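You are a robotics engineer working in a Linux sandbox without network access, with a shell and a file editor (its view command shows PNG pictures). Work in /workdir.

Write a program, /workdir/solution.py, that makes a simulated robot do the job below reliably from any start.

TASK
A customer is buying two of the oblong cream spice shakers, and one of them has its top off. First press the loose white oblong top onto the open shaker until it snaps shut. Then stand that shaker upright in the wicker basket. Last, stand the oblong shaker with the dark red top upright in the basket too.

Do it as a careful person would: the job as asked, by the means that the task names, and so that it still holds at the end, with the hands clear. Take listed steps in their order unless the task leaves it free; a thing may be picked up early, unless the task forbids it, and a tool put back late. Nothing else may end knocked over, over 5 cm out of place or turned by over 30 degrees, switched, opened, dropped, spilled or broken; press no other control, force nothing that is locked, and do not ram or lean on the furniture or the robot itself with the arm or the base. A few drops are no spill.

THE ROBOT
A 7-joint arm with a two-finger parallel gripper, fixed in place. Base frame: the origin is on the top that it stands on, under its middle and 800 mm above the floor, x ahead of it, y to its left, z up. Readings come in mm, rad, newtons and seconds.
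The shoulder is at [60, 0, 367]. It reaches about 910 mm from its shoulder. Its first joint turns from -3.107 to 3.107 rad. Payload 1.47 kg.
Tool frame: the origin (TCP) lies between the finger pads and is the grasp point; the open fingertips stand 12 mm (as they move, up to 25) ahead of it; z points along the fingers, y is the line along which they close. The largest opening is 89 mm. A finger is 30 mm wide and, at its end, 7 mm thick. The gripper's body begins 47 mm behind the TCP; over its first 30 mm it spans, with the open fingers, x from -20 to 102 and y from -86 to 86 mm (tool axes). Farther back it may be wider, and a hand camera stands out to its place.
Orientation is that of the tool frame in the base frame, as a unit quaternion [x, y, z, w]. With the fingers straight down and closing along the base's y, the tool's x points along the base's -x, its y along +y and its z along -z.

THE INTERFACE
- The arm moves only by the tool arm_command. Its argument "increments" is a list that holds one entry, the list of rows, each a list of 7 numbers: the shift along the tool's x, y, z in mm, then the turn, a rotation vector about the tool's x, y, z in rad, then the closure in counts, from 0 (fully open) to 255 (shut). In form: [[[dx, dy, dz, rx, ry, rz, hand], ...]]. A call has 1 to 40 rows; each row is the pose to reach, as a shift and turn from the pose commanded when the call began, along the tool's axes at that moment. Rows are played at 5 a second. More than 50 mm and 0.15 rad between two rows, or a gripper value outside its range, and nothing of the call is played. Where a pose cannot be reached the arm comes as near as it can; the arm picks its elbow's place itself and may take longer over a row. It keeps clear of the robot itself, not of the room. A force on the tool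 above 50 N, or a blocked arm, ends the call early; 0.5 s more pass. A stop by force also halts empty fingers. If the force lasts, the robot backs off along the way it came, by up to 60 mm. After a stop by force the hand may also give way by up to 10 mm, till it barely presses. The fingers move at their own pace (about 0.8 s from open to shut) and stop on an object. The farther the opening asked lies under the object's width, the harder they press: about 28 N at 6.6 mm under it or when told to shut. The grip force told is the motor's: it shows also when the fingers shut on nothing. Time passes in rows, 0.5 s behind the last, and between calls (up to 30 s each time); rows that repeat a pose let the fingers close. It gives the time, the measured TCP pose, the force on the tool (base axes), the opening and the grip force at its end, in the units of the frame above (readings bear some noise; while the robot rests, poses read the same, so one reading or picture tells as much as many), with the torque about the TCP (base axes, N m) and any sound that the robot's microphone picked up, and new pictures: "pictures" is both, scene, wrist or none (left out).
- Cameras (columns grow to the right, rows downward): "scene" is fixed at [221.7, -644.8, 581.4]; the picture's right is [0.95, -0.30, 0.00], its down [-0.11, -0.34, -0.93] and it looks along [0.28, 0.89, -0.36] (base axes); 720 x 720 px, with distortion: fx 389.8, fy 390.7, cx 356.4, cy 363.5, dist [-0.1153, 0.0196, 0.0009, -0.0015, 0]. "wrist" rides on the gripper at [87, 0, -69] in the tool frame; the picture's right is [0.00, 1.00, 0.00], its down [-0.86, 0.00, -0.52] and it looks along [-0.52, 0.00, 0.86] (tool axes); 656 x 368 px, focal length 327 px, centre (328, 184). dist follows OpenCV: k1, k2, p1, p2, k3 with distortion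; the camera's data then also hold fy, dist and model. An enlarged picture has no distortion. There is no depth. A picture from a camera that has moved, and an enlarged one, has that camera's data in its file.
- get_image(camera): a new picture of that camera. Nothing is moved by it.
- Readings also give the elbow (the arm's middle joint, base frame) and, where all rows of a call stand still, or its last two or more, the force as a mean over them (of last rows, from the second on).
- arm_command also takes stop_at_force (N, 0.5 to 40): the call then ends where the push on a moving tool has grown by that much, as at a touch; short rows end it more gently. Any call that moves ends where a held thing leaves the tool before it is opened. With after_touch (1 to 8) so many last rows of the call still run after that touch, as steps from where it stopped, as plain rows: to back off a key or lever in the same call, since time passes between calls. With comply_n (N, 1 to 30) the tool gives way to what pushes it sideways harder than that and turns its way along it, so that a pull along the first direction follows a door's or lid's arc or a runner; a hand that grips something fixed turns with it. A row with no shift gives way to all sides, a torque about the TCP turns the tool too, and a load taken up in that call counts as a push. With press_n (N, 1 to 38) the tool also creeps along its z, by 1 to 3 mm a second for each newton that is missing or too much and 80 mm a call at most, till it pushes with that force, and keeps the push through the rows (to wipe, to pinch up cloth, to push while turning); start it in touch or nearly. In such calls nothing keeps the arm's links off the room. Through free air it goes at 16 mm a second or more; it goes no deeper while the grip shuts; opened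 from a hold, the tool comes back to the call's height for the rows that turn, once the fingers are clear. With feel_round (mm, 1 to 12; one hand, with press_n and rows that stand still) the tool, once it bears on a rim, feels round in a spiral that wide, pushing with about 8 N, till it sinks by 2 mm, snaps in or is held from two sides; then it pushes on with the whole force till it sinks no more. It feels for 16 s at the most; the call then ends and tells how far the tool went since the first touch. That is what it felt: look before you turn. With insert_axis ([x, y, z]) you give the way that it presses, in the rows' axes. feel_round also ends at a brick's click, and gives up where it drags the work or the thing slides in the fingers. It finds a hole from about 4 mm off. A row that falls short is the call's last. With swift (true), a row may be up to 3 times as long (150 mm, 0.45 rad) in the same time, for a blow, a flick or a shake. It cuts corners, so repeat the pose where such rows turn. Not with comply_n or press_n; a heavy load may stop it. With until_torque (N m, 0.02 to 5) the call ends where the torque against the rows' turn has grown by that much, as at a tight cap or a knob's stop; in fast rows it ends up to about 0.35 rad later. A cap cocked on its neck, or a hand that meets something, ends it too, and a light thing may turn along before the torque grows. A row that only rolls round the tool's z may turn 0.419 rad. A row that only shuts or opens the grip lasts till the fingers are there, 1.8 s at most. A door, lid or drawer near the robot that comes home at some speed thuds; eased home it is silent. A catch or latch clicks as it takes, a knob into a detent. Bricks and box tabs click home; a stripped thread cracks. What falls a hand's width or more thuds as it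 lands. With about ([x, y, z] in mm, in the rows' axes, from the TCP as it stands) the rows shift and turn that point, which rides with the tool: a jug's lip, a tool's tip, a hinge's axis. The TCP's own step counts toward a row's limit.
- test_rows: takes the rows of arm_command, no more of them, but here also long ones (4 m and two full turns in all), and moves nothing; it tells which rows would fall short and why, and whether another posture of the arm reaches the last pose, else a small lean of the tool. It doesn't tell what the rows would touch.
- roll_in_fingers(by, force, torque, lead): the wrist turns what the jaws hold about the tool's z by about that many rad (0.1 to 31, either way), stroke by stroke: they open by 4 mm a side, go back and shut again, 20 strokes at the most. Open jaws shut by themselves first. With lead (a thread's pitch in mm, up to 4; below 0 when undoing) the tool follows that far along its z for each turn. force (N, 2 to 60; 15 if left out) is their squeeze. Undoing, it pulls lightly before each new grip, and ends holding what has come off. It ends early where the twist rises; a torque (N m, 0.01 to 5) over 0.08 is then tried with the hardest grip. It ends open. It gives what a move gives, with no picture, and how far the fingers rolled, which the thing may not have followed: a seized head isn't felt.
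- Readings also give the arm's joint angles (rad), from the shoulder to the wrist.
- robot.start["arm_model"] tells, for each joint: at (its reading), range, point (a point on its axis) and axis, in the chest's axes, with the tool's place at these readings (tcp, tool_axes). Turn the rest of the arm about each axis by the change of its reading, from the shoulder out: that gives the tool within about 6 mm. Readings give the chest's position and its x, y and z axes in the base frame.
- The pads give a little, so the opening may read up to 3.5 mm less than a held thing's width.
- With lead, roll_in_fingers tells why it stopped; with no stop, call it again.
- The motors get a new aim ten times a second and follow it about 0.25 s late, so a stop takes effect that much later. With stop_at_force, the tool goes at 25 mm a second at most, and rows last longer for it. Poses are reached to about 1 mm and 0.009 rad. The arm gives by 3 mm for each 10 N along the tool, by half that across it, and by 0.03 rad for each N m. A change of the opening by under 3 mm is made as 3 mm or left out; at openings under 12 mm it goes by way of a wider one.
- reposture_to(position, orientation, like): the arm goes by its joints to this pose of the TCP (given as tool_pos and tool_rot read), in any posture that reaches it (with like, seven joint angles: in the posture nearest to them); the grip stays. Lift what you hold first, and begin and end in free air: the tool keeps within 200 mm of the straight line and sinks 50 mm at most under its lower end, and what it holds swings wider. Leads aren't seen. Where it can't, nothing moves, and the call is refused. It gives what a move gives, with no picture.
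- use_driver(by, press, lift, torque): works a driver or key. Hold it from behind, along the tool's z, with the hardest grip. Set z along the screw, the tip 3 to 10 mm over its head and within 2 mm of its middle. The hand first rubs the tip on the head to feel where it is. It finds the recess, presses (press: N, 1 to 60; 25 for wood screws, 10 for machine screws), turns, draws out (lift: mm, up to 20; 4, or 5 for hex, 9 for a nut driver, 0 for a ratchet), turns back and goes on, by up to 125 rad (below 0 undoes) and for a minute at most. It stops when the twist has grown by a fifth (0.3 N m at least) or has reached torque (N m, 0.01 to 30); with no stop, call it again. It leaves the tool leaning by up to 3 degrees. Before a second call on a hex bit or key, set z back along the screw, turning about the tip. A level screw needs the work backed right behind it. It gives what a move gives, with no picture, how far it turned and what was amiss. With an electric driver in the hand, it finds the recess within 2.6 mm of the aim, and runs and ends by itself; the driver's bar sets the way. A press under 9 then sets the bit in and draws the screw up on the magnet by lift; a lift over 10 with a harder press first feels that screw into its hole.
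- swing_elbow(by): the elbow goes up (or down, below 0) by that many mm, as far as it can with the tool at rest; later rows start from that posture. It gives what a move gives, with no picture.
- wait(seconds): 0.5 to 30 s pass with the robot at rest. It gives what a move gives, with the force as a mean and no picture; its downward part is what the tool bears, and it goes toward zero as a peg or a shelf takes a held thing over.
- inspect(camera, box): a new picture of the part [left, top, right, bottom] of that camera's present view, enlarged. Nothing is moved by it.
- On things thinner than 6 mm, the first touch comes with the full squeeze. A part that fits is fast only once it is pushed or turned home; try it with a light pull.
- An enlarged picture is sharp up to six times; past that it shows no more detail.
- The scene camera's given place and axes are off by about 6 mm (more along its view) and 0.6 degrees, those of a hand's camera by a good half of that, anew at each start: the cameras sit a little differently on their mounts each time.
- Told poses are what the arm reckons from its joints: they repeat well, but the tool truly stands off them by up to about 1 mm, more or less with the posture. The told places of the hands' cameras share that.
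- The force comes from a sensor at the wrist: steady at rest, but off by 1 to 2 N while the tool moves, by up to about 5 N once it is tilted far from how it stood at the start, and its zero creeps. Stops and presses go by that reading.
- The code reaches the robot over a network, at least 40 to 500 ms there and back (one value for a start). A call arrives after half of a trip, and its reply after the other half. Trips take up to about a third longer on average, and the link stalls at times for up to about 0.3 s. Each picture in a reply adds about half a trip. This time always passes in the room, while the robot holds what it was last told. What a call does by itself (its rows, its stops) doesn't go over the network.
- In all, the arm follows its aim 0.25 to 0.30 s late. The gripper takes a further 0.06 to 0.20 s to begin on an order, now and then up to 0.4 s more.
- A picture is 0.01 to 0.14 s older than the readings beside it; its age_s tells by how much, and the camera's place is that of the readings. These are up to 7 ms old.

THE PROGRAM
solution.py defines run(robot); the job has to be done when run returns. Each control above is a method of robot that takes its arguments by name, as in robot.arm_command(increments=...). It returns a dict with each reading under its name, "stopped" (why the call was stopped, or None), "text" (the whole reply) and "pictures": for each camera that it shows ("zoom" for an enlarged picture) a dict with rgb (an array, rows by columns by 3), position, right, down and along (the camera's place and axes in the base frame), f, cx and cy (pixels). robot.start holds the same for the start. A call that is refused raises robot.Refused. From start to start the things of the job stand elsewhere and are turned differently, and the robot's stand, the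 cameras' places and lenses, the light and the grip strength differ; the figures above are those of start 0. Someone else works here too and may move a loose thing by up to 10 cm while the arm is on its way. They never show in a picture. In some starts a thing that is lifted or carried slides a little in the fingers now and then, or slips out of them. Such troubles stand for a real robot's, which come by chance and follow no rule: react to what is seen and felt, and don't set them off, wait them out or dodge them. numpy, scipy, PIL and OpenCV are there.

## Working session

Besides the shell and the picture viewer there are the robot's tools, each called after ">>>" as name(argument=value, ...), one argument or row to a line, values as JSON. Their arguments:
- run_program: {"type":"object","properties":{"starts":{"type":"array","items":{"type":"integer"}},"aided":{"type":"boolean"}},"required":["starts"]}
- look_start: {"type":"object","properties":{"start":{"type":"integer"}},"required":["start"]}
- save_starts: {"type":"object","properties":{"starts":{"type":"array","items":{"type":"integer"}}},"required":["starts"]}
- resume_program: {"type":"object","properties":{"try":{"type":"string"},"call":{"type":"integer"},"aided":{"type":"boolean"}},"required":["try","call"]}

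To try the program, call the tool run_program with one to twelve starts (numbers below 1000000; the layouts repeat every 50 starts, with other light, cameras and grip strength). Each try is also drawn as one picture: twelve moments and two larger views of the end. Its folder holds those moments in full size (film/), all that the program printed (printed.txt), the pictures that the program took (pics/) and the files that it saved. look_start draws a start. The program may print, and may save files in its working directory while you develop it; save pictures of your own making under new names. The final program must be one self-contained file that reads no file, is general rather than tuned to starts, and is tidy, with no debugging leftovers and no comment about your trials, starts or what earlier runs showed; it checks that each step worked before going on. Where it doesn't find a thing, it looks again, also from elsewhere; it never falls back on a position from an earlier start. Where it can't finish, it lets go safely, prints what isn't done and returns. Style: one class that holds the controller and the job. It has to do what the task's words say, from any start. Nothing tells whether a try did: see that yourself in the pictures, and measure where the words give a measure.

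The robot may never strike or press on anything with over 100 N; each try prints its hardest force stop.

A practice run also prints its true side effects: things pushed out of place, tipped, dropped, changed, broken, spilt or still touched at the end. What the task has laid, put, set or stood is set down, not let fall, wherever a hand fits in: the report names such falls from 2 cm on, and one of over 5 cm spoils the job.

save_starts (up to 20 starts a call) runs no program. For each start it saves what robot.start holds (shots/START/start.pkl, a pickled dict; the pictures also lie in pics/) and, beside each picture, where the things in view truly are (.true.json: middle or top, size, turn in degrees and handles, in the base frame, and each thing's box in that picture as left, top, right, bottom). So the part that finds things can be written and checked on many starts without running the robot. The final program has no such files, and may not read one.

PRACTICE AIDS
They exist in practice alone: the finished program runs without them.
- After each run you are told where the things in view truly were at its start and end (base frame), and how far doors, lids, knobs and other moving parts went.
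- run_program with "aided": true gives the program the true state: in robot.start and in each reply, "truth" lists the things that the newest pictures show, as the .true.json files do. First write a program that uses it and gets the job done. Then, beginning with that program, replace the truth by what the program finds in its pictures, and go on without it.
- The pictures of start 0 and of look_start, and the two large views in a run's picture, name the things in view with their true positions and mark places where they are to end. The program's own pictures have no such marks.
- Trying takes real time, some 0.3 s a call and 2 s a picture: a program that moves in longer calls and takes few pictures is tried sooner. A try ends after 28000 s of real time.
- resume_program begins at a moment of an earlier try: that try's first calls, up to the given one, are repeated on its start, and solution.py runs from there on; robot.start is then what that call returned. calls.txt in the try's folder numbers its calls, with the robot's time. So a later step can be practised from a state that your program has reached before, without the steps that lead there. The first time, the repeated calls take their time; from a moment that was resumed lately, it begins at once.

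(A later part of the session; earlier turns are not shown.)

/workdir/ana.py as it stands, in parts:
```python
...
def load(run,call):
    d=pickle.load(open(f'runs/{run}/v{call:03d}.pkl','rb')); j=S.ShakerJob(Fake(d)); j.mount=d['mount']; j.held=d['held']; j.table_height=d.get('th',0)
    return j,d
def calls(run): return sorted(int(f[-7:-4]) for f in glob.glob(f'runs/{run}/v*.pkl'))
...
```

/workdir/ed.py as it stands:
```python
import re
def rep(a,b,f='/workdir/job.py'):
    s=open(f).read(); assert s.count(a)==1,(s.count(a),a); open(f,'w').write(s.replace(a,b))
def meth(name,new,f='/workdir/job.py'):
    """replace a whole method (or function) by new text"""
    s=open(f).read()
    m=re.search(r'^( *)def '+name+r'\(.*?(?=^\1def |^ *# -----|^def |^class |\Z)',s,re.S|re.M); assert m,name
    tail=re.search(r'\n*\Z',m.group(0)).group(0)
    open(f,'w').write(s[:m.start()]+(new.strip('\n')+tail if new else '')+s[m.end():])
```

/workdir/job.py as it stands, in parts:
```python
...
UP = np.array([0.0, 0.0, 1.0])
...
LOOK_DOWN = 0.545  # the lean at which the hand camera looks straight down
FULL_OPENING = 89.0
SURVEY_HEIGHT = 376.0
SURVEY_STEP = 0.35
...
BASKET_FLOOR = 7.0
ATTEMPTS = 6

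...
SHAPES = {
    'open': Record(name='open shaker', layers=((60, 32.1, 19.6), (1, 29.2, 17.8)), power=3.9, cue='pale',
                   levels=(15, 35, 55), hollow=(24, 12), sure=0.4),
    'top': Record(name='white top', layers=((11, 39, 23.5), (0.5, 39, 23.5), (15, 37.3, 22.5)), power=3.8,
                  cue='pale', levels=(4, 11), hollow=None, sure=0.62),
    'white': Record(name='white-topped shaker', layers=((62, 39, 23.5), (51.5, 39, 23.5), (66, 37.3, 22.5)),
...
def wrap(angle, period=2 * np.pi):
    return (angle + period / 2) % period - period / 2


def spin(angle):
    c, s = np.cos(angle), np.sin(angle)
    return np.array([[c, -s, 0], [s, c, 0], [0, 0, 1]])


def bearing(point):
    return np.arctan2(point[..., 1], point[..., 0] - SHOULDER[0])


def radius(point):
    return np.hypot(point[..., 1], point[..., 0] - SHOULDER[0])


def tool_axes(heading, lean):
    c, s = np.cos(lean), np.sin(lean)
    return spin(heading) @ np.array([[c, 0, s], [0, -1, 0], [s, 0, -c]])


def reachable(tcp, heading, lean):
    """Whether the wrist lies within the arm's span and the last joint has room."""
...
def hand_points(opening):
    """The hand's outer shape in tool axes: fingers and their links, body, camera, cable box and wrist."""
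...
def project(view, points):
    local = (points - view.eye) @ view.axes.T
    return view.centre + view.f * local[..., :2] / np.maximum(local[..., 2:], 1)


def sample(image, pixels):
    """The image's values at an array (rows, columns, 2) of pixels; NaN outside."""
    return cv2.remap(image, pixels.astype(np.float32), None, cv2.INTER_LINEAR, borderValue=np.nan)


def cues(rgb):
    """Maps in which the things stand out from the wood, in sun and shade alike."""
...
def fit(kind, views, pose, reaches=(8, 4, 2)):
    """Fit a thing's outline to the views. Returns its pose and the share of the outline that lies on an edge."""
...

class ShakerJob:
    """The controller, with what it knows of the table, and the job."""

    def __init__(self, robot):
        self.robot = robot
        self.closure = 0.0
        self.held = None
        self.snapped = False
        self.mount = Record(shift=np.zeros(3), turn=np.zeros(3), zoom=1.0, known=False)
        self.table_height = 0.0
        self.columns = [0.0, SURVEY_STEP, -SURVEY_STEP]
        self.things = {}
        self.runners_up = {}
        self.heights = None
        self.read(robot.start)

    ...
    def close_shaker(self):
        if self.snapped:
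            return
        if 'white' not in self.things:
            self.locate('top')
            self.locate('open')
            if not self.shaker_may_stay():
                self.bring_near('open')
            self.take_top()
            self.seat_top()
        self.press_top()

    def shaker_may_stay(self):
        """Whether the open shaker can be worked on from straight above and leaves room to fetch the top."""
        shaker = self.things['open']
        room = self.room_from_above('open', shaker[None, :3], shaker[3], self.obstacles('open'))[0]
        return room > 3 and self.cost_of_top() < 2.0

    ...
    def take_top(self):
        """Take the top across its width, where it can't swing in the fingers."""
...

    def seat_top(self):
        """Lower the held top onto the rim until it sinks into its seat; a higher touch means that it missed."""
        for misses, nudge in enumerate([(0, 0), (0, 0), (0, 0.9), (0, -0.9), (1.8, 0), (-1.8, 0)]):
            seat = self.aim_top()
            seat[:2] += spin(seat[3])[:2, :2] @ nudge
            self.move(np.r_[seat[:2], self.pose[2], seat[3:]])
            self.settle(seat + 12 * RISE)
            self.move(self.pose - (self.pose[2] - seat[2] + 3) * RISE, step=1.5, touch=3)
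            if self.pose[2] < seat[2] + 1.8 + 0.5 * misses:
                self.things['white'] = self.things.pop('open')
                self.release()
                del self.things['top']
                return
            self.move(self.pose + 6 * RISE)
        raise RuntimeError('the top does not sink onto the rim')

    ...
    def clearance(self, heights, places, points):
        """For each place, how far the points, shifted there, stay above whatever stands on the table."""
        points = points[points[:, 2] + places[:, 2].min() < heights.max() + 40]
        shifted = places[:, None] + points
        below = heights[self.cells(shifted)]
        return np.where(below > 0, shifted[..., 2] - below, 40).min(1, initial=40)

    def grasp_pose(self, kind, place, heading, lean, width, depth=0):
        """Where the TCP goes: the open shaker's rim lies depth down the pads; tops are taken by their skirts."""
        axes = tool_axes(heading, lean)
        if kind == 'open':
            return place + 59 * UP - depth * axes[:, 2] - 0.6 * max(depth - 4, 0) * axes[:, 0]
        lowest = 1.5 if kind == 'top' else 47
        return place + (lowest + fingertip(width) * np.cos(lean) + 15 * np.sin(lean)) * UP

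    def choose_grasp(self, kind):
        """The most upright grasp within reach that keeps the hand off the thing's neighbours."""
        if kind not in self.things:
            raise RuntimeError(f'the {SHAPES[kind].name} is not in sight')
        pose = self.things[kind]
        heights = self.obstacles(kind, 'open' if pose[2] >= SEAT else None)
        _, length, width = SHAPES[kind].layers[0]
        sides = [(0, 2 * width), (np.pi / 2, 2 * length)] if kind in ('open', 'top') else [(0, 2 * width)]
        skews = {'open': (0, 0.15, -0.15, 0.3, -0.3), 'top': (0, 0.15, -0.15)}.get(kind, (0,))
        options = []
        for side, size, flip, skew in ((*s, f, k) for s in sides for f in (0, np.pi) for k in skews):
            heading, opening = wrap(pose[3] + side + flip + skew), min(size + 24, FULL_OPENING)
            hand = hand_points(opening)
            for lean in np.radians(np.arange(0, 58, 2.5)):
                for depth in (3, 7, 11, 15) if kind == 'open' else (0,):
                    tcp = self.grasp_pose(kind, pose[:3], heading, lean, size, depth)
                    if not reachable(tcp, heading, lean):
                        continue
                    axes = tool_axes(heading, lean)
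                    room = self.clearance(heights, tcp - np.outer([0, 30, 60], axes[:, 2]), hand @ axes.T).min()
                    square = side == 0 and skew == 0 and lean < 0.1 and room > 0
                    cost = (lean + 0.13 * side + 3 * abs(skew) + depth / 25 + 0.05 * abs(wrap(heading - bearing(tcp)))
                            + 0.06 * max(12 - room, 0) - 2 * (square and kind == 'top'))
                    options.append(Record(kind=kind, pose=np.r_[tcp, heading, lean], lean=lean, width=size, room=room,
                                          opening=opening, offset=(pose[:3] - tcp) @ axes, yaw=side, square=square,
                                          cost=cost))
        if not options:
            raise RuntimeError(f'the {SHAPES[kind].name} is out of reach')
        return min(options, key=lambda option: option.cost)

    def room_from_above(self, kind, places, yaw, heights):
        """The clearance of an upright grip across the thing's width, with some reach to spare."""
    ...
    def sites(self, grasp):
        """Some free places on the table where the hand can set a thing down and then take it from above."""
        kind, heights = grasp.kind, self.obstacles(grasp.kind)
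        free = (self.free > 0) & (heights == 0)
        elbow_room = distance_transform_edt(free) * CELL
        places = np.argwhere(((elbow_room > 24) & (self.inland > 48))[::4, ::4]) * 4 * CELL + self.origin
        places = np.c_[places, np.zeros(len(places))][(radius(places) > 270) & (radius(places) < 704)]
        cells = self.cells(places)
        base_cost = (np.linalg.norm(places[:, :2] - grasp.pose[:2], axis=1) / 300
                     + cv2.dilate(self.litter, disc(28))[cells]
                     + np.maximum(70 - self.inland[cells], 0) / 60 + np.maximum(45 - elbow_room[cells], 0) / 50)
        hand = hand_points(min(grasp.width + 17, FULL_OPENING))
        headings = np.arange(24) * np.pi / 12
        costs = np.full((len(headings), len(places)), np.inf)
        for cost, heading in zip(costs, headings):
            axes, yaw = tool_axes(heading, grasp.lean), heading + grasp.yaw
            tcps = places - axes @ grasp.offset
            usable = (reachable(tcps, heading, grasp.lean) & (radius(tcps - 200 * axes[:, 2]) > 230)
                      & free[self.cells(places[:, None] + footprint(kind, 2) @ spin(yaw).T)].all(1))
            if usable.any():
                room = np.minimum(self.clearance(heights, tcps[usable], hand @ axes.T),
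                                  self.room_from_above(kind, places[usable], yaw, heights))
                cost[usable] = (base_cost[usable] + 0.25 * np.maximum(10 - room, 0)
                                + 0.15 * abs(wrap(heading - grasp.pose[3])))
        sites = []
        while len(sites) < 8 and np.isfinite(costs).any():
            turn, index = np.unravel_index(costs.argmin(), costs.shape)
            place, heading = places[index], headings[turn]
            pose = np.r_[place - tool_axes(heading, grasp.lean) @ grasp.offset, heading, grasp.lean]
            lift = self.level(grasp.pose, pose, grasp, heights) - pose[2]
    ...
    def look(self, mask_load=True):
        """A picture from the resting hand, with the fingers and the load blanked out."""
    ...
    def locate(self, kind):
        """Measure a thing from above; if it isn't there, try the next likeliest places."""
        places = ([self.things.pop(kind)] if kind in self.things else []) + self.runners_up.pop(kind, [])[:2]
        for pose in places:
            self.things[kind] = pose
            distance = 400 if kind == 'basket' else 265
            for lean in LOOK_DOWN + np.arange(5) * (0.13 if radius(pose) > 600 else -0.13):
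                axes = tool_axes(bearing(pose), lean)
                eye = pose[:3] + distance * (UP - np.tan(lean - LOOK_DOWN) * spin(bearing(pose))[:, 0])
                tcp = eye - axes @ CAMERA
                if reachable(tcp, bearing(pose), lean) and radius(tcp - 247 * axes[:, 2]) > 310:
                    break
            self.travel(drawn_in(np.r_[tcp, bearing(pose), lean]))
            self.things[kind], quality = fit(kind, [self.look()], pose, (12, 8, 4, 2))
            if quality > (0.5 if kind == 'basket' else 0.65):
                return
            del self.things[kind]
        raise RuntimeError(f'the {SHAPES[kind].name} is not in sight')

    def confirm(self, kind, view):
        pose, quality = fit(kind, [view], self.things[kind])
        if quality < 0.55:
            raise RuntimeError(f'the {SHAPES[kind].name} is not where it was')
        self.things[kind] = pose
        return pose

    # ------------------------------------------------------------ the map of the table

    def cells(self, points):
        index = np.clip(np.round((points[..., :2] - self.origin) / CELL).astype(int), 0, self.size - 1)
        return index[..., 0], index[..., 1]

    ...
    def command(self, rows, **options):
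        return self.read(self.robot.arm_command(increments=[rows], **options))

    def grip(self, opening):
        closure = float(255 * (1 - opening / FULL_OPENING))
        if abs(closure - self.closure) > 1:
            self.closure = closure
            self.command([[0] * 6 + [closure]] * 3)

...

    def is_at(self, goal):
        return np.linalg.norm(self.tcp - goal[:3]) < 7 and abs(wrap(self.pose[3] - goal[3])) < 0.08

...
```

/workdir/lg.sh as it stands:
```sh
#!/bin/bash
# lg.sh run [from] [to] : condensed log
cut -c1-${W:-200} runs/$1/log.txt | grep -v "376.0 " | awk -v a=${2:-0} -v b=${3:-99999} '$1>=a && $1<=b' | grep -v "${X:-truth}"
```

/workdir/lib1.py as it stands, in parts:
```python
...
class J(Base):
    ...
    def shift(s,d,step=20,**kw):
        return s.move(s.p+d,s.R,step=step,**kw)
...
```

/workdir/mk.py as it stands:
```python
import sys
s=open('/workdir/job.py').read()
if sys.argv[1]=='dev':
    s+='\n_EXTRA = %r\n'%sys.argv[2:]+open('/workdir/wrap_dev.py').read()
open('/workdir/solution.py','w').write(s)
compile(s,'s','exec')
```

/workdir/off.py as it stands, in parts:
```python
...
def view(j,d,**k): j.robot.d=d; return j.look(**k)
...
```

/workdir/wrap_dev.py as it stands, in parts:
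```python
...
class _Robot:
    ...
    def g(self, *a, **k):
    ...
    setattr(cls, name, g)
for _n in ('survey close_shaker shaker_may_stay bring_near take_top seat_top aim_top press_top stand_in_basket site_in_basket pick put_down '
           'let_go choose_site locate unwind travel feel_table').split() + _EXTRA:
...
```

>>> run_program(
  starts=[102,89,87,81,75,73,84,88],
  aided=true,
)

```text
start 102: the program ran to its end; ended at 202 s after 126 calls; force stops 0; side effects: shaker was dropped, not set down; picture: runs/021_start102/film.png
truly, at the start (base frame, mm): paprika-labeled shaker middle [743.0, -3.0, 30.0], turned 135.0 degrees; wicker basket middle [499.0, -27.0, 41.0], turned 16.0 degrees; pepper-labeled shaker middle [270.0, 20.0, 30.0], turned -90.0 degrees
truly, at the end (base frame, mm): paprika-labeled shaker middle [441.0, -32.0, 43.0], turned 129.0 degrees; wicker basket middle [499.0, -27.0, 41.0], turned 16.0 degrees; pepper-labeled shaker middle [270.0, 20.0, 30.0], turned -90.0 degrees; salt-labeled shaker top middle [915.0, 190.0, 59.0], turned -86.0 degrees; dial middle [820.0, 390.0, 48.0], turned to 0.0 degrees (shut 0.0, open 355.0); salt-labeled shaker flap middle [916.0, 170.0, 65.0], turned to -0.0 degrees (shut 0.0, open 120.0); kitchen scale tare button middle [720.0, 164.0, 19.0], slid to -0.0 (shut 0.0, open 2.0); kitchen scale middle [665.0, 250.0, 9.0], turned 0.0 degrees; kitchen timer middle [820.0, 390.0, 17.0], turned 0.0 degrees; salt-labeled shaker middle [915.0, 190.0, 30.0], turned -86.0 degrees; scale power switch middle [598.0, 164.0, 22.0], slid to 0.0 (shut 0.0, open 8.0); cash box key middle [630.0, 457.0, 37.0], turned to 0.0 degrees (shut 0.0, open 90.0); cash box lid middle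 [630.0, 547.0, 76.0], turned to -0.0 degrees (shut 0.0, open 105.0); custard bowl lid middle [960.0, 356.0, 6.0], turned 0.0 degrees
truly, parts that move: pepper-labeled shaker flap turns from 0 (shut) to 120 (open) degrees: -0 at the start, -0 to -0 on the way, -0 at the end; scale power switch slides from 0 (shut) to 8 (open) mm: 0 at the start, 0 to 0 on the way, 0 at the end; spray bottle trigger turns from 0 (shut) to 20 (open) degrees: -0 at the start, -0 to -0 on the way, -0 at the end; paprika-labeled shaker flap turns from 0 (shut) to 120 (open) degrees: -0 at the start, -0 to -0 on the way, -0 at the end; salt-labeled shaker flap turns from 0 (shut) to 120 (open) degrees: -0 at the start, -0 to -0 on the way, -0 at the end; kitchen scale tare button slides from 0 (shut) to 2 (open) mm: -0 at the start, -0 to -0 on the way, -0 at the end; cash box key turns from 0 (shut) to 90 (open) degrees: 0 at the start, 0 to 0 on the way, 0 at the end; dial turns from 0 (shut) to 355 (open) degrees: 0 at the start, 0 to 0 on the way, 0 at the end
drop white row 10 of 14 [605. -13. 172.  -1.  -0.]
RESUME AT 104
"solution.py", line 384, in stand_in_basket
    self.put_down(self.site_in_basket())
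                  ~~~~~~~~~~~~~~~~~~~^^
  File "solution.py", line 1069, in _drop
    raise _End()
<run_path>._End

calls 126 time 202.0

start 89: the program ran to its end; ended at 204 s after 133 calls; force stops 0; side effects: shaker was dropped, not set down; picture: runs/021_start89/film.png
truly, at the start (base frame, mm): paprika-labeled shaker middle [659.0, -35.0, 30.0], turned 173.0 degrees; wicker basket middle [447.0, -34.0, 41.0], turned 2.0 degrees; pepper-labeled shaker middle [270.0, 20.0, 30.0], turned -90.0 degrees; pepper-labeled shaker flap middle [270.0, -4.0, 65.0], turned to -0.0 degrees (shut 0.0, open 120.0); pepper-labeled shaker top middle [270.0, 20.0, 59.0], turned -90.0 degrees
truly, at the end (base frame, mm): paprika-labeled shaker middle [461.0, -30.0, 28.0], turned 92.0 degrees; wicker basket middle [447.0, -34.0, 41.0], turned 2.0 degrees; pepper-labeled shaker middle [270.0, 20.0, 30.0], turned -90.0 degrees; salt-labeled shaker top middle [915.0, 190.0, 59.0], turned -86.0 degrees; dial middle [820.0, 390.0, 48.0], turned to 0.0 degrees (shut 0.0, open 355.0); salt-labeled shaker flap middle [916.0, 170.0, 65.0], turned to -0.0 degrees (shut 0.0, open 120.0); kitchen scale tare button middle [720.0, 164.0, 19.0], slid to -0.0 (shut 0.0, open 2.0); kitchen scale middle [665.0, 250.0, 9.0], turned 0.0 degrees; kitchen timer middle [820.0, 390.0, 17.0], turned 0.0 degrees; salt-labeled shaker middle [915.0, 190.0, 30.0], turned -86.0 degrees; scale power switch middle [598.0, 164.0, 22.0], slid to 0.0 (shut 0.0, open 8.0); cash box key middle [630.0, 457.0, 37.0], turned to 0.0 degrees (shut 0.0, open 90.0); cash box lid middle [630.0, 547.0, 76.0], turned to -0.0 degrees (shut 0.0, open 105.0); custard bowl lid middle [960.0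, 356.0, 6.0], turned 0.0 degrees
truly, parts that move: pepper-labeled shaker flap turns from 0 (shut) to 120 (open) degrees: -0 at the start, -0 to -0 on the way, -0 at the end; scale power switch slides from 0 (shut) to 8 (open) mm: 0 at the start, 0 to 0 on the way, 0 at the end; spray bottle trigger turns from 0 (shut) to 20 (open) degrees: -0 at the start, -0 to -0 on the way, -0 at the end; paprika-labeled shaker flap turns from 0 (shut) to 120 (open) degrees: -0 at the start, -0 to -0 on the way, -0 at the end; salt-labeled shaker flap turns from 0 (shut) to 120 (open) degrees: -0 at the start, -0 to -0 on the way, -0 at the end; kitchen scale tare button slides from 0 (shut) to 2 (open) mm: -0 at the start, -0 to -0 on the way, -0 at the end; cash box key turns from 0 (shut) to 90 (open) degrees: 0 at the start, 0 to 0 on the way, 0 at the end; dial turns from 0 (shut) to 355 (open) degrees: 0 at the start, 0 to 0 on the way, 0 at the end
drop white row 16 of 17 [486. -32. 172.  -2.   0.]
RESUME AT 113
"solution.py", line 384, in stand_in_basket
    self.put_down(self.site_in_basket())
                  ~~~~~~~~~~~~~~~~~~~^^
  File "solution.py", line 1069, in _drop
    raise _End()
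<run_path>._End

calls 133 time 203.7

start 87: the program ran to its end; ended at 794 s after 537 calls; force stops 0; side effects: none; picture: runs/021_start87/film.png
truly, at the start (base frame, mm): paprika-labeled shaker middle [686.0, 0.0, 30.0], turned -172.0 degrees; wicker basket middle [476.0, -28.0, 41.0], turned 168.0 degrees; pepper-labeled shaker middle [270.0, 20.0, 30.0], turned -90.0 degrees; pepper-labeled shaker flap middle [270.0, -4.0, 65.0], turned to -0.0 degrees (shut 0.0, open 120.0); pepper-labeled shaker top middle [270.0, 20.0, 59.0], turned -90.0 degrees
truly, at the end (base frame, mm): paprika-labeled shaker middle [675.0, 2.0, 30.0], turned -172.0 degrees; wicker basket middle [476.0, -28.0, 41.0], turned 168.0 degrees; pepper-labeled shaker middle [270.0, 20.0, 30.0], turned -90.0 degrees; paprika-labeled shaker flap middle [729.0, -49.0, 1.0], turned to 0.0 degrees (shut 0.0, open 120.0); paprika-labeled shaker top middle [748.0, -50.0, 8.0], turned 177.0 degrees; kitchen scale tare button middle [720.0, 164.0, 19.0], slid to -0.0 (shut 0.0, open 2.0); salt-labeled shaker flap middle [916.0, 170.0, 65.0], turned to -0.0 degrees (shut 0.0, open 120.0); salt-labeled shaker top middle [915.0, 190.0, 59.0], turned -86.0 degrees; kitchen scale middle [665.0, 250.0, 9.0], turned 0.0 degrees; salt-labeled shaker middle [915.0, 190.0, 30.0], turned -86.0 degrees; rubber stamp middle [460.0, 270.0, 39.0], turned 0.0 degrees
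truly, parts that move: pepper-labeled shaker flap turns from 0 (shut) to 120 (open) degrees: -0 at the start, -0 to -0 on the way, -0 at the end; scale power switch slides from 0 (shut) to 8 (open) mm: 0 at the start, 0 to 0 on the way, 0 at the end; paprika-labeled shaker flap turns from 0 (shut) to 120 (open) degrees: -0 at the start, -0 to 0.2 on the way, 0 at the end; salt-labeled shaker flap turns from 0 (shut) to 120 (open) degrees: -0 at the start, -0 to -0 on the way, -0 at the end; kitchen scale tare button slides from 0 (shut) to 2 (open) mm: -0 at the start, -0 to -0 on the way, -0 at the end; cash box key turns from 0 (shut) to 90 (open) degrees: 0 at the start, 0 to 0 on the way, 0 at the end; dial turns from 0 (shut) to 355 (open) degrees: 0 at the start, 0 to 0 on the way, 0 at the end; cash box lid turns from 0 (shut) to 105 (open) degrees: -0 at the start, -0 to -0 on the way, -0 at the end
Trouble: the white top slipped out of the fingers
Trouble: the white top slipped out of the fingers
Trouble: the top did not snap shut
Trouble: the top does not sink onto the rim
Trouble: the top does not sink onto the rim
Trouble: the top did not snap shut
Not done: press the white top onto the open shaker; stand the white-topped shaker in the basket; stand the red-topped shaker in the basket
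calls 537 time 794.4

start 81: the program ran to its end; ended at 261 s after 154 calls; force stops 0; side effects: table shaker was dropped, not set down; pepper-labeled shaker was let fall 8 cm into its place; picture: runs/021_start81/film.png
truly, at the start (base frame, mm): paprika-labeled shaker middle [738.0, 89.0, 30.0], turned -103.0 degrees; wicker basket middle [500.0, 0.0, 41.0], turned 0.0 degrees; pepper-labeled shaker middle [270.0, 20.0, 30.0], turned -90.0 degrees; spray bottle trigger middle [314.0, 386.0, 225.0], turned to -0.0 degrees (shut 0.0, open 20.0); spray bottle middle [320.0, 350.0, 135.0], turned -80.0 degrees; paper bag middle [250.0, 570.0, 98.0]; marker pen middle [442.0, 390.0, 9.0], turned 8.0 degrees; marker cap middle [449.0, 339.0, 10.0], turned 8.0 degrees; rubber stamp middle [460.0, 270.0, 39.0], turned 0.0 degrees; price card middle [195.0, 435.0, 0.0], turned 0.0 degrees; sponge middle [360.0, 180.0, 16.0]; ink pad middle [190.0, 310.0, 7.0], turned -90.0 degrees; cash box lid middle [630.0, 547.0, 76.0], turned to -0.0 degrees (shut 0.0, open 105.0); cash box key middle [630.0, 457.0, 37.0], turned to 0.0 degrees (shut 0.0, open 90.0)
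truly, at the end (base frame, mm): paprika-labeled shaker middle [540.0, 0.0, 37.0], turned 91.0 degrees; wicker basket middle [500.0, 0.0, 41.0], turned 0.0 degrees; pepper-labeled shaker middle [437.0, 4.0, 37.0], turned 111.0 degrees; salt-labeled shaker top middle [915.0, 190.0, 59.0], turned -86.0 degrees; salt-labeled shaker flap middle [916.0, 170.0, 65.0], turned to -0.0 degrees (shut 0.0, open 120.0); dial middle [820.0, 390.0, 48.0], turned to 0.0 degrees (shut 0.0, open 355.0); kitchen scale tare button middle [720.0, 164.0, 19.0], slid to -0.0 (shut 0.0, open 2.0); kitchen scale middle [665.0, 250.0, 9.0], turned 0.0 degrees; salt-labeled shaker middle [915.0, 190.0, 30.0], turned -86.0 degrees; kitchen timer middle [820.0, 390.0, 17.0], turned 0.0 degrees; scale power switch middle [598.0, 164.0, 22.0], slid to 0.0 (shut 0.0, open 8.0); cash box key middle [630.0, 457.0, 37.0], turned to 0.0 degrees (shut 0.0, open 90.0); paprika-labeled shaker flap middle [540.0, 19.0, 72.0], turned to -0.0 degrees (shut 0.0, open 120.0); cash box lid middle [630.0, 547.0, 76.0], turned to -0.0 degrees (shut 0.0, open 105.0); custard bowl lid middle [960.0, 356.0, 6.0], turned 0.0 degrees
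truly, parts that move: spray bottle trigger turns from 0 (shut) to 20 (open) degrees: -0 at the start, -0 to -0 on the way, -0 at the end; cash box lid turns from 0 (shut) to 105 (open) degrees: -0 at the start, -0 to -0 on the way, -0 at the end; cash box key turns from 0 (shut) to 90 (open) degrees: 0 at the start, 0 to 0 on the way, 0 at the end; pepper-labeled shaker flap turns from 0 (shut) to 120 (open) degrees: -0 at the start, -0 to -0 on the way, -0 at the end; scale power switch slides from 0 (shut) to 8 (open) mm: 0 at the start, 0 to 0 on the way, 0 at the end; paprika-labeled shaker flap turns from 0 (shut) to 120 (open) degrees: -0 at the start, -0 to -0 on the way, -0 at the end; salt-labeled shaker flap turns from 0 (shut) to 120 (open) degrees: -0 at the start, -0 to -0 on the way, -0 at the end; kitchen scale tare button slides from 0 (shut) to 2 (open) mm: -0 at the start, -0 to -0 on the way, -0 at the end
drop red row 28 of 32 [434.   3. 173.  -1.  -0.]
RESUME AT 135
"solution.py", line 384, in stand_in_basket
    self.put_down(self.site_in_basket())
                  ~~~~~~~~~~~~~~~~~~~^^
  File "solution.py", line 1069, in _drop
    raise _End()
<run_path>._End

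calls 154 time 260.4

start 75: the program ran to its end; ended at 229 s after 128 calls; force stops 0; side effects: shaker was dropped, not set down; picture: runs/021_start75/film.png
truly, at the start (base frame, mm): paprika-labeled shaker middle [757.0, -40.0, 30.0], turned -68.0 degrees; wicker basket middle [501.0, -41.0, 41.0], turned 178.0 degrees; pepper-labeled shaker middle [270.0, 20.0, 30.0], turned -90.0 degrees; pepper-labeled shaker flap middle [270.0, -4.0, 65.0], turned to -0.0 degrees (shut 0.0, open 120.0); pepper-labeled shaker top middle [270.0, 20.0, 59.0], turned -90.0 degrees
truly, at the end (base frame, mm): paprika-labeled shaker middle [460.0, -56.0, 28.0], turned -149.0 degrees; wicker basket middle [501.0, -40.0, 41.0], turned 178.0 degrees; pepper-labeled shaker middle [270.0, 20.0, 30.0], turned -90.0 degrees; salt-labeled shaker top middle [915.0, 190.0, 59.0], turned -86.0 degrees; dial middle [820.0, 390.0, 48.0], turned to 0.0 degrees (shut 0.0, open 355.0); salt-labeled shaker flap middle [916.0, 170.0, 65.0], turned to -0.0 degrees (shut 0.0, open 120.0); kitchen scale tare button middle [720.0, 164.0, 19.0], slid to -0.0 (shut 0.0, open 2.0); kitchen scale middle [665.0, 250.0, 9.0], turned 0.0 degrees; kitchen timer middle [820.0, 390.0, 17.0], turned 0.0 degrees; salt-labeled shaker middle [915.0, 190.0, 30.0], turned -86.0 degrees; scale power switch middle [598.0, 164.0, 22.0], slid to 0.0 (shut 0.0, open 8.0); cash box key middle [630.0, 457.0, 37.0], turned to 0.0 degrees (shut 0.0, open 90.0); cash box lid middle [630.0, 547.0, 76.0], turned to -0.0 degrees (shut 0.0, open 105.0); custard bowl lid middle [960.0, 356.0, 6.0], turned 0.0 degrees
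truly, parts that move: pepper-labeled shaker flap turns from 0 (shut) to 120 (open) degrees: -0 at the start, -0 to -0 on the way, -0 at the end; scale power switch slides from 0 (shut) to 8 (open) mm: 0 at the start, 0 to 0 on the way, 0 at the end; spray bottle trigger turns from 0 (shut) to 20 (open) degrees: -0 at the start, -0 to -0 on the way, -0 at the end; paprika-labeled shaker flap turns from 0 (shut) to 120 (open) degrees: -0 at the start, -0 to -0 on the way, -0 at the end; salt-labeled shaker flap turns from 0 (shut) to 120 (open) degrees: -0 at the start, -0 to -0 on the way, -0 at the end; kitchen scale tare button slides from 0 (shut) to 2 (open) mm: -0 at the start, -0 to -0 on the way, -0 at the end; cash box key turns from 0 (shut) to 90 (open) degrees: 0 at the start, 0 to 0 on the way, 0 at the end; dial turns from 0 (shut) to 355 (open) degrees: 0 at the start, 0 to 0 on the way, 0 at the end
drop white row 13 of 14 [541. -45. 172.  -2.   0.]
RESUME AT 106
"solution.py", line 384, in stand_in_basket
    self.put_down(self.site_in_basket())
                  ~~~~~~~~~~~~~~~~~~~^^
  File "solution.py", line 1069, in _drop
    raise _End()
<run_path>._End

calls 128 time 228.7

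start 73: the program ran to its end; ended at 372 s after 183 calls; force stops 0; side effects: table shaker was dropped, not set down; pepper-labeled shaker was let fall 6 cm into its place; picture: runs/021_start73/film.png
truly, at the start (base frame, mm): paprika-labeled shaker middle [712.0, -17.0, 30.0], turned -28.0 degrees; wicker basket middle [468.0, -39.0, 41.0], turned 21.0 degrees; pepper-labeled shaker middle [270.0, 20.0, 30.0], turned -90.0 degrees; pepper-labeled shaker flap middle [270.0, -4.0, 65.0], turned to -0.0 degrees (shut 0.0, open 120.0); pepper-labeled shaker top middle [270.0, 20.0, 59.0], turned -90.0 degrees; coin middle [455.0, 160.0, 1.0], turned -20.0 degrees; coin middle [500.0, 160.0, 1.0], turned -90.0 degrees; sponge middle [360.0, 180.0, 16.0]; scale power switch middle [598.0, 164.0, 22.0], slid to 0.0 (shut 0.0, open 8.0)
truly, at the end (base frame, mm): paprika-labeled shaker middle [512.0, -22.0, 37.0], turned -73.0 degrees; wicker basket middle [468.0, -39.0, 41.0], turned 21.0 degrees; pepper-labeled shaker middle [443.0, -22.0, 28.0], turned 113.0 degrees; spray bottle trigger middle [314.0, 386.0, 225.0], turned to -0.0 degrees (shut 0.0, open 20.0); spray bottle middle [320.0, 350.0, 135.0], turned -80.0 degrees; ink pad middle [190.0, 310.0, 7.0], turned -90.0 degrees; sponge middle [360.0, 180.0, 16.0]; paper bag middle [250.0, 570.0, 98.0]; price card middle [195.0, 435.0, 0.0], turned 0.0 degrees; rubber stamp middle [460.0, 270.0, 39.0], turned 0.0 degrees; marker cap middle [449.0, 339.0, 10.0], turned 8.0 degrees; tea towel middle [-14.0, 292.0, 1.0], its own corners [[-144.0, 118.0, 2.0], [100.0, 116.0, 1.0], [108.0, 457.0, 3.0], [-135.0, 460.0, 2.0]], 100% lying open; marker pen middle [442.0, 390.0, 9.0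], turned 8.0 degrees
truly, parts that move: pepper-labeled shaker flap turns from 0 (shut) to 120 (open) degrees: -0 at the start, -0 to -0 on the way, -0 at the end; scale power switch slides from 0 (shut) to 8 (open) mm: 0 at the start, 0 to 0 on the way, 0 at the end; spray bottle trigger turns from 0 (shut) to 20 (open) degrees: -0 at the start, -0 to -0 on the way, -0 at the end; paprika-labeled shaker flap turns from 0 (shut) to 120 (open) degrees: -0 at the start, -0 to -0 on the way, -0 at the end; salt-labeled shaker flap turns from 0 (shut) to 120 (open) degrees: -0 at the start, -0 to -0 on the way, -0 at the end; kitchen scale tare button slides from 0 (shut) to 2 (open) mm: -0 at the start, -0 to -0 on the way, -0 at the end; cash box key turns from 0 (shut) to 90 (open) degrees: 0 at the start, 0 to 0 on the way, 0 at the end; dial turns from 0 (shut) to 355 (open) degrees: 0 at the start, 0 to 0 on the way, 0 at the end
drop red row 26 of 29 [413. -43. 172.  -1.  -0.]
RESUME AT 142
"solution.py", line 384, in stand_in_basket
    self.put_down(self.site_in_basket())
                  ~~~~~~~~~~~~~~~~~~~^^
  File "solution.py", line 1069, in _drop
    raise _End()
<run_path>._End

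calls 183 time 371.4

start 84: the program ran to its end; ended at 220 s after 125 calls; force stops 0; side effects: shaker was dropped, not set down; picture: runs/021_start84/film.png
truly, at the start (base frame, mm): paprika-labeled shaker middle [738.0, -119.0, 30.0], turned -72.0 degrees; wicker basket middle [501.0, -62.0, 41.0], turned -3.0 degrees; pepper-labeled shaker middle [270.0, 20.0, 30.0], turned -90.0 degrees; pepper-labeled shaker top middle [270.0, 20.0, 59.0], turned -90.0 degrees; coin middle [500.0, 160.0, 1.0], turned -90.0 degrees; coin middle [455.0, 160.0, 1.0], turned -20.0 degrees; pepper-labeled shaker flap middle [270.0, -4.0, 65.0], turned to -0.0 degrees (shut 0.0, open 120.0); scale power switch middle [598.0, 164.0, 22.0], slid to 0.0 (shut 0.0, open 8.0); sponge middle [360.0, 180.0, 16.0]; rubber stamp middle [460.0, 270.0, 39.0], turned 0.0 degrees; spray bottle trigger middle [314.0, 386.0, 225.0], turned to -0.0 degrees (shut 0.0, open 20.0); spray bottle middle [320.0, 350.0, 135.0], turned -80.0 degrees; kitchen scale tare button middle [720.0, 164.0, 19.0], slid to -0.0 (shut 0.0, open 2.0); kitchen scale middle [665.0, 250.0, 9.0], turned 0.0 degrees; marker cap middle [449.0, 339.0, 10.0], turned 8.0 degrees
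truly, at the end (base frame, mm): paprika-labeled shaker middle [562.0, -67.0, 37.0], turned -24.0 degrees; wicker basket middle [501.0, -62.0, 41.0], turned -2.0 degrees; pepper-labeled shaker middle [270.0, 20.0, 30.0], turned -90.0 degrees; salt-labeled shaker top middle [915.0, 190.0, 59.0], turned -86.0 degrees; dial middle [820.0, 390.0, 48.0], turned to 0.0 degrees (shut 0.0, open 355.0); salt-labeled shaker flap middle [916.0, 170.0, 65.0], turned to -0.0 degrees (shut 0.0, open 120.0); kitchen scale tare button middle [720.0, 164.0, 19.0], slid to -0.0 (shut 0.0, open 2.0); kitchen scale middle [665.0, 250.0, 9.0], turned 0.0 degrees; kitchen timer middle [820.0, 390.0, 17.0], turned 0.0 degrees; salt-labeled shaker middle [915.0, 190.0, 30.0], turned -86.0 degrees; scale power switch middle [598.0, 164.0, 22.0], slid to 0.0 (shut 0.0, open 8.0); cash box key middle [630.0, 457.0, 37.0], turned to 0.0 degrees (shut 0.0, open 90.0); cash box lid middle [630.0, 547.0, 76.0], turned to -0.0 degrees (shut 0.0, open 105.0); custard bowl lid middle [960.0, 356.0, 6.0], turned 0.0 degrees
truly, parts that move: pepper-labeled shaker flap turns from 0 (shut) to 120 (open) degrees: -0 at the start, -0 to -0 on the way, -0 at the end; scale power switch slides from 0 (shut) to 8 (open) mm: 0 at the start, 0 to 0 on the way, 0 at the end; spray bottle trigger turns from 0 (shut) to 20 (open) degrees: -0 at the start, -0 to -0 on the way, -0 at the end; kitchen scale tare button slides from 0 (shut) to 2 (open) mm: -0 at the start, -0 to -0 on the way, -0 at the end; paprika-labeled shaker flap turns from 0 (shut) to 120 (open) degrees: -0 at the start, -0 to -0 on the way, -0 at the end; salt-labeled shaker flap turns from 0 (shut) to 120 (open) degrees: -0 at the start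, -0 to -0 on the way, -0 at the end; cash box key turns from 0 (shut) to 90 (open) degrees: 0 at the start, 0 to 0 on the way, 0 at the end; dial turns from 0 (shut) to 355 (open) degrees: 0 at the start, 0 to 0 on the way, 0 at the end
drop white row 12 of 14 [562. -69. 172.  -2.   0.]
RESUME AT 103
"solution.py", line 384, in stand_in_basket
    self.put_down(self.site_in_basket())
                  ~~~~~~~~~~~~~~~~~~~^^
  File "solution.py", line 1069, in _drop
    raise _End()
<run_path>._End

calls 125 time 219.4

start 88: the program ran to its end; ended at 303 s after 176 calls; force stops 0; side effects: table shaker was dropped, not set down; picture: runs/021_start88/film.png
truly, at the start (base frame, mm): paprika-labeled shaker middle [711.0, -85.0, 30.0], turned -111.0 degrees; wicker basket middle [501.0, -26.0, 41.0], turned -18.0 degrees; pepper-labeled shaker middle [270.0, 20.0, 30.0], turned -90.0 degrees; pepper-labeled shaker flap middle [270.0, -4.0, 65.0], turned to -0.0 degrees (shut 0.0, open 120.0); pepper-labeled shaker top middle [270.0, 20.0, 59.0], turned -90.0 degrees
truly, at the end (base frame, mm): paprika-labeled shaker middle [538.0, -41.0, 37.0], turned -108.0 degrees; wicker basket middle [501.0, -26.0, 41.0], turned -18.0 degrees; pepper-labeled shaker middle [173.0, 0.0, 36.0], turned -38.0 degrees; spray bottle trigger middle [314.0, 386.0, 225.0], turned to -0.0 degrees (shut 0.0, open 20.0); spray bottle middle [320.0, 350.0, 135.0], turned -80.0 degrees; ink pad middle [190.0, 310.0, 7.0], turned -90.0 degrees; sponge middle [360.0, 180.0, 16.0]; paper bag middle [250.0, 570.0, 98.0]; price card middle [195.0, 435.0, 0.0], turned 0.0 degrees; rubber stamp middle [460.0, 270.0, 39.0], turned 0.0 degrees; marker cap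 middle [449.0, 339.0, 10.0], turned 8.0 degrees; tea towel middle [-14.0, 292.0, 1.0], its own corners [[-144.0, 118.0, 2.0], [100.0, 116.0, 1.0], [108.0, 457.0, 3.0], [-135.0, 460.0, 2.0]], 100% lying open; marker pen middle [442.0, 390.0, 9.0], turned 8.0 degrees
truly, parts that move: pepper-labeled shaker flap turns from 0 (shut) to 120 (open) degrees: -0 at the start, -0 to -0 on the way, 0 at the end; scale power switch slides from 0 (shut) to 8 (open) mm: 0 at the start, 0 to 0 on the way, 0 at the end; spray bottle trigger turns from 0 (shut) to 20 (open) degrees: -0 at the start, -0 to -0 on the way, -0 at the end; paprika-labeled shaker flap turns from 0 (shut) to 120 (open) degrees: -0 at the start, -0 to -0 on the way, -0 at the end; kitchen scale tare button slides from 0 (shut) to 2 (open) mm: -0 at the start, -0 to -0 on the way, -0 at the end; salt-labeled shaker flap turns from 0 (shut) to 120 (open) degrees: -0 at the start, -0 to -0 on the way, -0 at the end; cash box key turns from 0 (shut) to 90 (open) degrees: 0 at the start, 0 to 0 on the way, 0 at the end; dial turns from 0 (shut) to 355 (open) degrees: 0 at the start, 0 to 0 on the way, 0 at the end
drop red row 6 of 13 [318.  16. 172.   1.  -0.]
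RESUME AT 138
"solution.py", line 384, in stand_in_basket
    self.put_down(self.site_in_basket())
                  ~~~~~~~~~~~~~~~~~~~^^
  File "solution.py", line 1069, in _drop
    raise _End()
<run_path>._End

calls 176 time 303.0
```

```bash
cd /workdir && cat > slip2.py <<'E'
from ana import *
import collections
N={'top':'paprika-labeled shaker top','white':'paprika-labeled shaker top','red':'pepper-labeled shaker top','open':'paprika-labeled shaker'}
n=collections.Counter()
for run in sorted(glob.glob('runs/01[4-9]_*')+glob.glob('runs/02*')):
    run=run[5:]
    for c in calls(run)[9:]:
        d=pickle.load(open(f'runs/{run}/v{c:03d}.pkl','rb')); g=d['held']
        if not g or not d['truth'] or g.kind=='top': continue
        j,d=load(run,c)
        t=[t for t in d['truth'] if t['name']==N[g.kind]]
        if not t: continue
        t=t[0]; z=t['foot_top_z'][0]-(51 if g.kind in('white','red') else 0)
        e=(np.r_[t['centre'][:2],z]-j.tcp)@j.tool-g.offset; y=np.degrees(S.wrap(np.radians(t['yaw'])-j.pose[3]-g.yaw,np.pi))
        n[g.kind]+=1
        if np.abs(e).max()>2.6 or abs(y)>2 or t['tilt']>1: print(run,c,g.kind,e.round(),round(y),t['tilt'])
print(n)
E
python3 slip2.py; W=170 X=zzzz ./lg.sh 021_start87 20 200 | grep -E "truth|!! (pick|travel|put_down|aim)|= pick|stopped in row [0-9]*: the (held)" | sed 's/BK=[^;]*;//; s/RED=[^;]*//; s/the force on the tool.*//; s/BK=.*deg$//; s/SH=[^;]*;//' | grep -E "TOP|!!|pick|held" | cut -c1-130 | uniq -f2 | head -24
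```

```text
016_start30 126 white [1. 0. 3.] 0 0
016_start30 155 red [ 3. -2.  1.] 0 1
Counter({'red': 53, 'white': 51})
  22   35.3     truth   TOP=[840.0, 20.0, 8.0] -90.0deg
  25   45.7       truth   TOP=[840.0, 20.0, 8.0] -90.0deg
  27   48.4       truth   TOP=[840.0, 20.0, 8.0] -90.0deg; 
  30   53.2           truth   TOP=[840.0, 20.0, 8.0] -90.0deg
  40   65.2        = pick {kind=top, pose=[840.3 20.2 21.8 -0.00 0.35], lean=0.35, width=78, room=40.00, opening=89.00, offset=[-7
  42   68.6           *   tcp [782.4, -59.9, 36.1] F [0.9, -0.4, -0.9] w 66.0 stopped in row 5: the held thing left the tool; the 
  42   68.6         !! travel RuntimeError('the white top slipped out of the fingers')
  42   68.6       !! put_down RuntimeError('the white top slipped out of the fingers')
  55   90.1     truth   TOP=[824.0, -5.0, 8.0] -94.0deg
  66  115.3       truth   TOP=[824.0, -5.0, 8.0] -94.0deg
  68  118.0       truth   TOP=[824.0, -5.0, 8.0] -94.0deg; 
  71  122.5           truth   TOP=[824.0, -5.0, 8.0] -94.0deg
  81  134.6        = pick {kind=top, pose=[823.5 -4.60 20.9 -0.06 0.26], lean=0.26, width=78, room=38.31, opening=89.00, offset=[-
  90  147.9           truth   TOP=[760.0, 55.0, 8.0] -90.0deg
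  93  153.6         truth   TOP=[760.0, 55.0, 8.0] -90.0deg
 104  167.5      = pick {kind=top, pose=[760.4 56.0 24.6 1.57 0.00], lean=0.00, width=47.00, room=40.00, opening=71.00, offset=[0.
 105  169.6         *   tcp [761.3, 55.4, 162.4] F [0.7, -0.3, 0.0] w 34.7 stopped in row 6: the held thing left the tool; the com
 105  169.6       !! travel RuntimeError('the white top slipped out of the fingers')
 105  169.6     !! aim_top RuntimeError('the white top slipped out of the fingers')
 118  190.9     truth   TOP=[686.0, 77.0, 8.0] -112.0deg tilt180
 129  212.8       truth   TOP=[686.0, 77.0, 8.0] -112.0deg tilt180
 131  216.5       truth   TOP=[686.0, 77.0, 8.0] -112.0deg tilt180; 
 134  221.8         truth   TOP=[686.0, 77.0, 8.0] -112.0deg tilt180
 145  235.9      = pick {kind=top, pose=[686.4 77.3 24.6 1.19 0.00], lean=0.00, width=47.00, room=40.00, opening=71.00, offset=[0.
```

```bash
cd /workdir && cat > u1.py <<'E'
from ana import *
def score(view, pose):
    patch = np.dstack(np.meshgrid(np.arange(5, 27.), np.arange(-12, 13.), 4, indexing='ij')).squeeze()
    out=[]
    for turn in (0, np.pi):
        half = S.sample(view.cues['dark'], S.project(view, pose[:3] + patch @ S.spin(pose[3] + turn).T))
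        cross = half[3:, 3:] - half[3:, :-3] - half[:-3, 3:] + half[:-3, :-3]
        out.append(np.nanmedian(np.abs(cross)))
    return max(out)
res=[]
for run in sorted(glob.glob('runs/01[789]_*')+glob.glob('runs/02*')):
    run=run[5:]
    for c in calls(run)[9:]:
        d=pickle.load(open(f'runs/{run}/v{c:03d}.pkl','rb'))
        t=[t for t in d['truth'] or [] if t['name']=='paprika-labeled shaker top']
        if d['held'] or not t or t[0]['centre'][2]>16 or d['p'][2]>250 or np.linalg.norm(d['p'][:2]-t[0]['centre'][:2])>70: continue
        t=t[0]; j,d=load(run,c); v=j.look()
        p,q=S.fit('top',[v],np.r_[t['centre'][:2],0,np.radians(t['yaw'])])
        res.append((t['tilt']>90,score(v,p),run,c,round(d['p'][2])))
up=sorted(r for r in res if not r[0]); dn=sorted(r for r in res if r[0])
print(len(up),np.median([r[1] for r in up])); [print(r) for r in up[-5:]]; print(len(dn)); [print(r) for r in dn[:6]+dn[-2:]]
import pickle
s=pickle.load(open(glob.glob('shots/*/start.pkl')[0],'rb')); print([j['range'] for j in s['arm_model']['joints']] if 'joints' in s['arm_model'] else s['arm_model'])
E
python3 u1.py
```

```text
228 0.010887027
(False, np.float32(0.02219963), '019_start83', 66, 94)
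(False, np.float32(0.023157835), '021_start87', 66, 161)
(False, np.float32(0.027189732), '019_start83', 201, 99)
(False, np.float32(0.027650118), '021_start87', 71, 94)
(False, np.float32(0.028007507), '019_start83', 86, 101)
19
(True, np.float32(0.064694166), '021_start87', 456, 161)
(True, np.float32(0.06763935), '018_start64', 218, 161)
(True, np.float32(0.06774831), '018_start64', 449, 161)
(True, np.float32(0.06967378), '018_start64', 332, 161)
(True, np.float32(0.070510864), '021_start87', 226, 161)
(True, np.float32(0.074058056), '018_start64', 194, 161)
(True, np.float32(0.20454168), '018_start64', 221, 99)
(True, np.float32(0.22625828), '018_start64', 337, 99)
{'at': [1.56294, -0.71244, -1.03969, 2.19632, -0.60947, 1.39522, -2.36719], 'range': [[-3.05433, 3.05433], [-2.02458, 2.05949], [-3.05433, 3.05433], [-0.05236, 3.15905], [-3.05433, 3.05433], [-1.65806, 3.10669], [-3.05433, 3.05433]], 'point': [[60.0, 0.0, 0.0], [60.0, 0.0, 0.0], [58.5, -191.5, 221.8], [103.9, -171.7, 239.2], [384.1, 39.9, 241.9], [384.1, 39.9, 241.9], [438.5, 93.0, 144.9]], 'axis': [[0.0, 0.0, 1.0], [-1.0, 0.0078, 0.0], [-0.0051, -0.6536, 0.7568], [-0.5015, 0.6564, 0.5636], [0.7044, 0.688, -0.1747], [-0.6988, 0.7153, -0.0001], [0.0001, 0.0, -1.0]], 'slides': [False, False, False, False, False, False, False], 'tcp': [438.5, 93.0, -4.9], 'tool_axes': [[-1.0, 0.0006, -0.0001], [0.0007, 1.0, 0.0], [0.0001, 0.0, -1.0]]}/workdir/u1.py:8: RuntimeWarning: All-NaN slice encountered
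  out.append(np.nanmedian(np.abs(cross)))
```

```bash
cd /workdir && cp job.py job_v3.py && python3 - <<'E'
from ed import *
rep('''FULL_OPENING = 89.0
''','''TURN_LEAN = np.radians(55)  # rolled by half a turn at this lean, the hand turns a flat load well past upright
FULL_OPENING = 89.0
''')
rep('ATTEMPTS = 6','ATTEMPTS = 8')
rep('''class ShakerJob:
''','''def shows_sieve(view, pose):
    """Whether the top lies upside down: one half of it then shows the chequer of the sieve's holes."""
    patch = np.stack(np.broadcast_arrays(np.arange(5, 27)[:, None], np.arange(-12, 13), 4), -1)
    halves = np.array([sample(view.cues['dark'], project(view, pose[:3] + patch @ spin(pose[3] + turn).T))
                       for turn in (0, np.pi)])
    steps = halves[:, 3:] - halves[:, :-3]
    return np.median(np.nan_to_num(np.abs(steps[..., 3:] - steps[..., :-3])), (1, 2)).max() > 0.045


class ShakerJob:
''')
rep('''        self.snapped = False
''','''        self.snapped = False
        self.upturned = False
''')
rep('''            self.locate('top')
            self.locate('open')
''','''            self.locate('top')
            if self.upturned:
                self.turn_top_over()
            self.locate('open')
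''')
rep('''            self.take_top()
            self.seat_top()
''','''            self.take_top()
            if self.upturned:
                raise RuntimeError('the white top lies upside down')
            self.seat_top()
''')
rep('''    def seat_top(self):''','''    def turn_top_over(self):
        """Hold the top by one end, roll the hand, stand the top on its other end and let it tip over."""
        self.take_top()
        if not self.upturned:
            raise RuntimeError('the white top does not lie upside down after all')
        unrolled, raised = self.joints[6], np.r_[self.tcp[:2] + 35 * spin(self.pose[3])[:2, 0], 170]
        try:
            self.shift(raised - self.tcp)
            self.roll_to(np.clip(unrolled - np.copysign(np.pi, unrolled), -3, 3))
            self.shift((80 - self.tcp[2]) * UP)
            self.shift(-32 * UP, step=2, touch=2)
            self.held = None
            self.grip(FULL_OPENING)
            self.shift(-50 * self.tool[:, 2], step=8)
        finally:
            self.shift((raised[2] - self.tcp[2]) * UP)
            self.roll_to(unrolled)
        self.locate('top')
        if self.upturned:
            raise RuntimeError('the white top did not tip over')

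    def seat_top(self):''')
rep('''        lowest = 1.5 if kind == 'top' else 47
''','''        if kind == 'top' and lean >= self.square_lean(kind) > 0:
            place = place - 23 * spin(heading)[:, 0]
        lowest = 1.5 if kind == 'top' else 47
''')
rep('''    def grasp_pose(self''','''    def square_lean(self, kind):
        """The lean of the grasp that is wanted: upright, except to turn the top over."""
        return TURN_LEAN if kind == 'top' and self.upturned else 0

    def grasp_pose(self''')
rep("square = side == 0 and skew == 0 and lean < 0.1 and room > 0","square = side == 0 and skew == 0 and 0 <= lean - self.square_lean(kind) < 0.1 and room > 0")
meth('room_from_above','''    def room_to_grip(self, kind, places, yaw, heights):
        """The clearance of a square grip across the thing's width, with some reach to spare."""
        best, lean = np.full(len(places), -100.0), self.square_lean(kind)
        for heading in (yaw, yaw + np.pi):
            tcps = self.grasp_pose('top' if kind == 'top' else 'white', places, heading, lean, 47)
            usable = reachable(tcps + 6 * (spin(heading)[:, 0] * (lean > 0)), heading, lean) & (np.cos(heading - bearing(tcps)) > -0.05)
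            usable &= (radius(tcps) < 704) | (lean > 0)
            room = self.clearance(heights, tcps, hand_points(77) @ tool_axes(heading, lean).T)
            best = np.maximum(best, np.where(usable, room, -100))
        return best
''')
rep("self.room_from_above('open'","self.room_to_grip('open'")
rep("self.room_from_above(kind","self.room_to_grip(kind")
rep("[(radius(places) > 270) & (radius(places) < 704)]","[(radius(places) > 270) & (radius(places) < 820)]")
rep('''            self.things[kind], quality = fit(kind, [self.look()], pose, (12, 8, 4, 2))
            if quality > (0.5 if kind == 'basket' else 0.65):
                return
''','''            if self.measure(kind, self.look(), (12, 8, 4, 2)) > (0.5 if kind == 'basket' else 0.65):
                return
''')
meth('confirm','''    def confirm(self, kind, view):
        if self.measure(kind, view) < 0.55:
            raise RuntimeError(f'the {SHAPES[kind].name} is not where it was')
        return self.things[kind]

    def measure(self, kind, view, reaches=(8, 4, 2)):
        """Renew a thing's pose from a view. Returns how well it fits."""
        self.things[kind], quality = fit(kind, [view], self.things[kind], reaches)
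        if kind == 'top':
            self.upturned = shows_sieve(view, self.things[kind])
        return quality
''')
rep('''    def is_at(self''','''    def shift(self, way, step=25, touch=None):
        """Move in a straight line with the tool turned as it is."""
        count = int(np.linalg.norm(way) / step) + 1
        rows = [[*map(float, way @ self.tool * (row + 1) / count), 0, 0, 0, self.closure] for row in range(count)]
        self.command(rows, **({'stop_at_force': touch} if touch else {}))

    def roll_to(self, angle):
        """Roll the hand about its fingers' direction until the last joint stands at this angle."""
        turns = np.linspace(0, angle - self.joints[6], 17)[1:]
        self.command([[0, 0, 0, 0, 0, float(turn), self.closure] for turn in turns])

    def is_at(self''')
rep("'survey close_shaker","'turn_top_over roll_to survey close_shaker",'/workdir/wrap_dev.py')
E
python3 mk.py dev; sed -n 100,108p runs/021_start87/calls.txt | cut -c1-150
```

```text
100 163.3 s arm_command
101 164.2 s arm_command
102 165.0 s arm_command
103 165.9 s arm_command
104 167.5 s arm_command
105 169.6 s arm_command
106 170.6 s arm_command
107 172.5 s arm_command
108 174.3 s arm_command
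```

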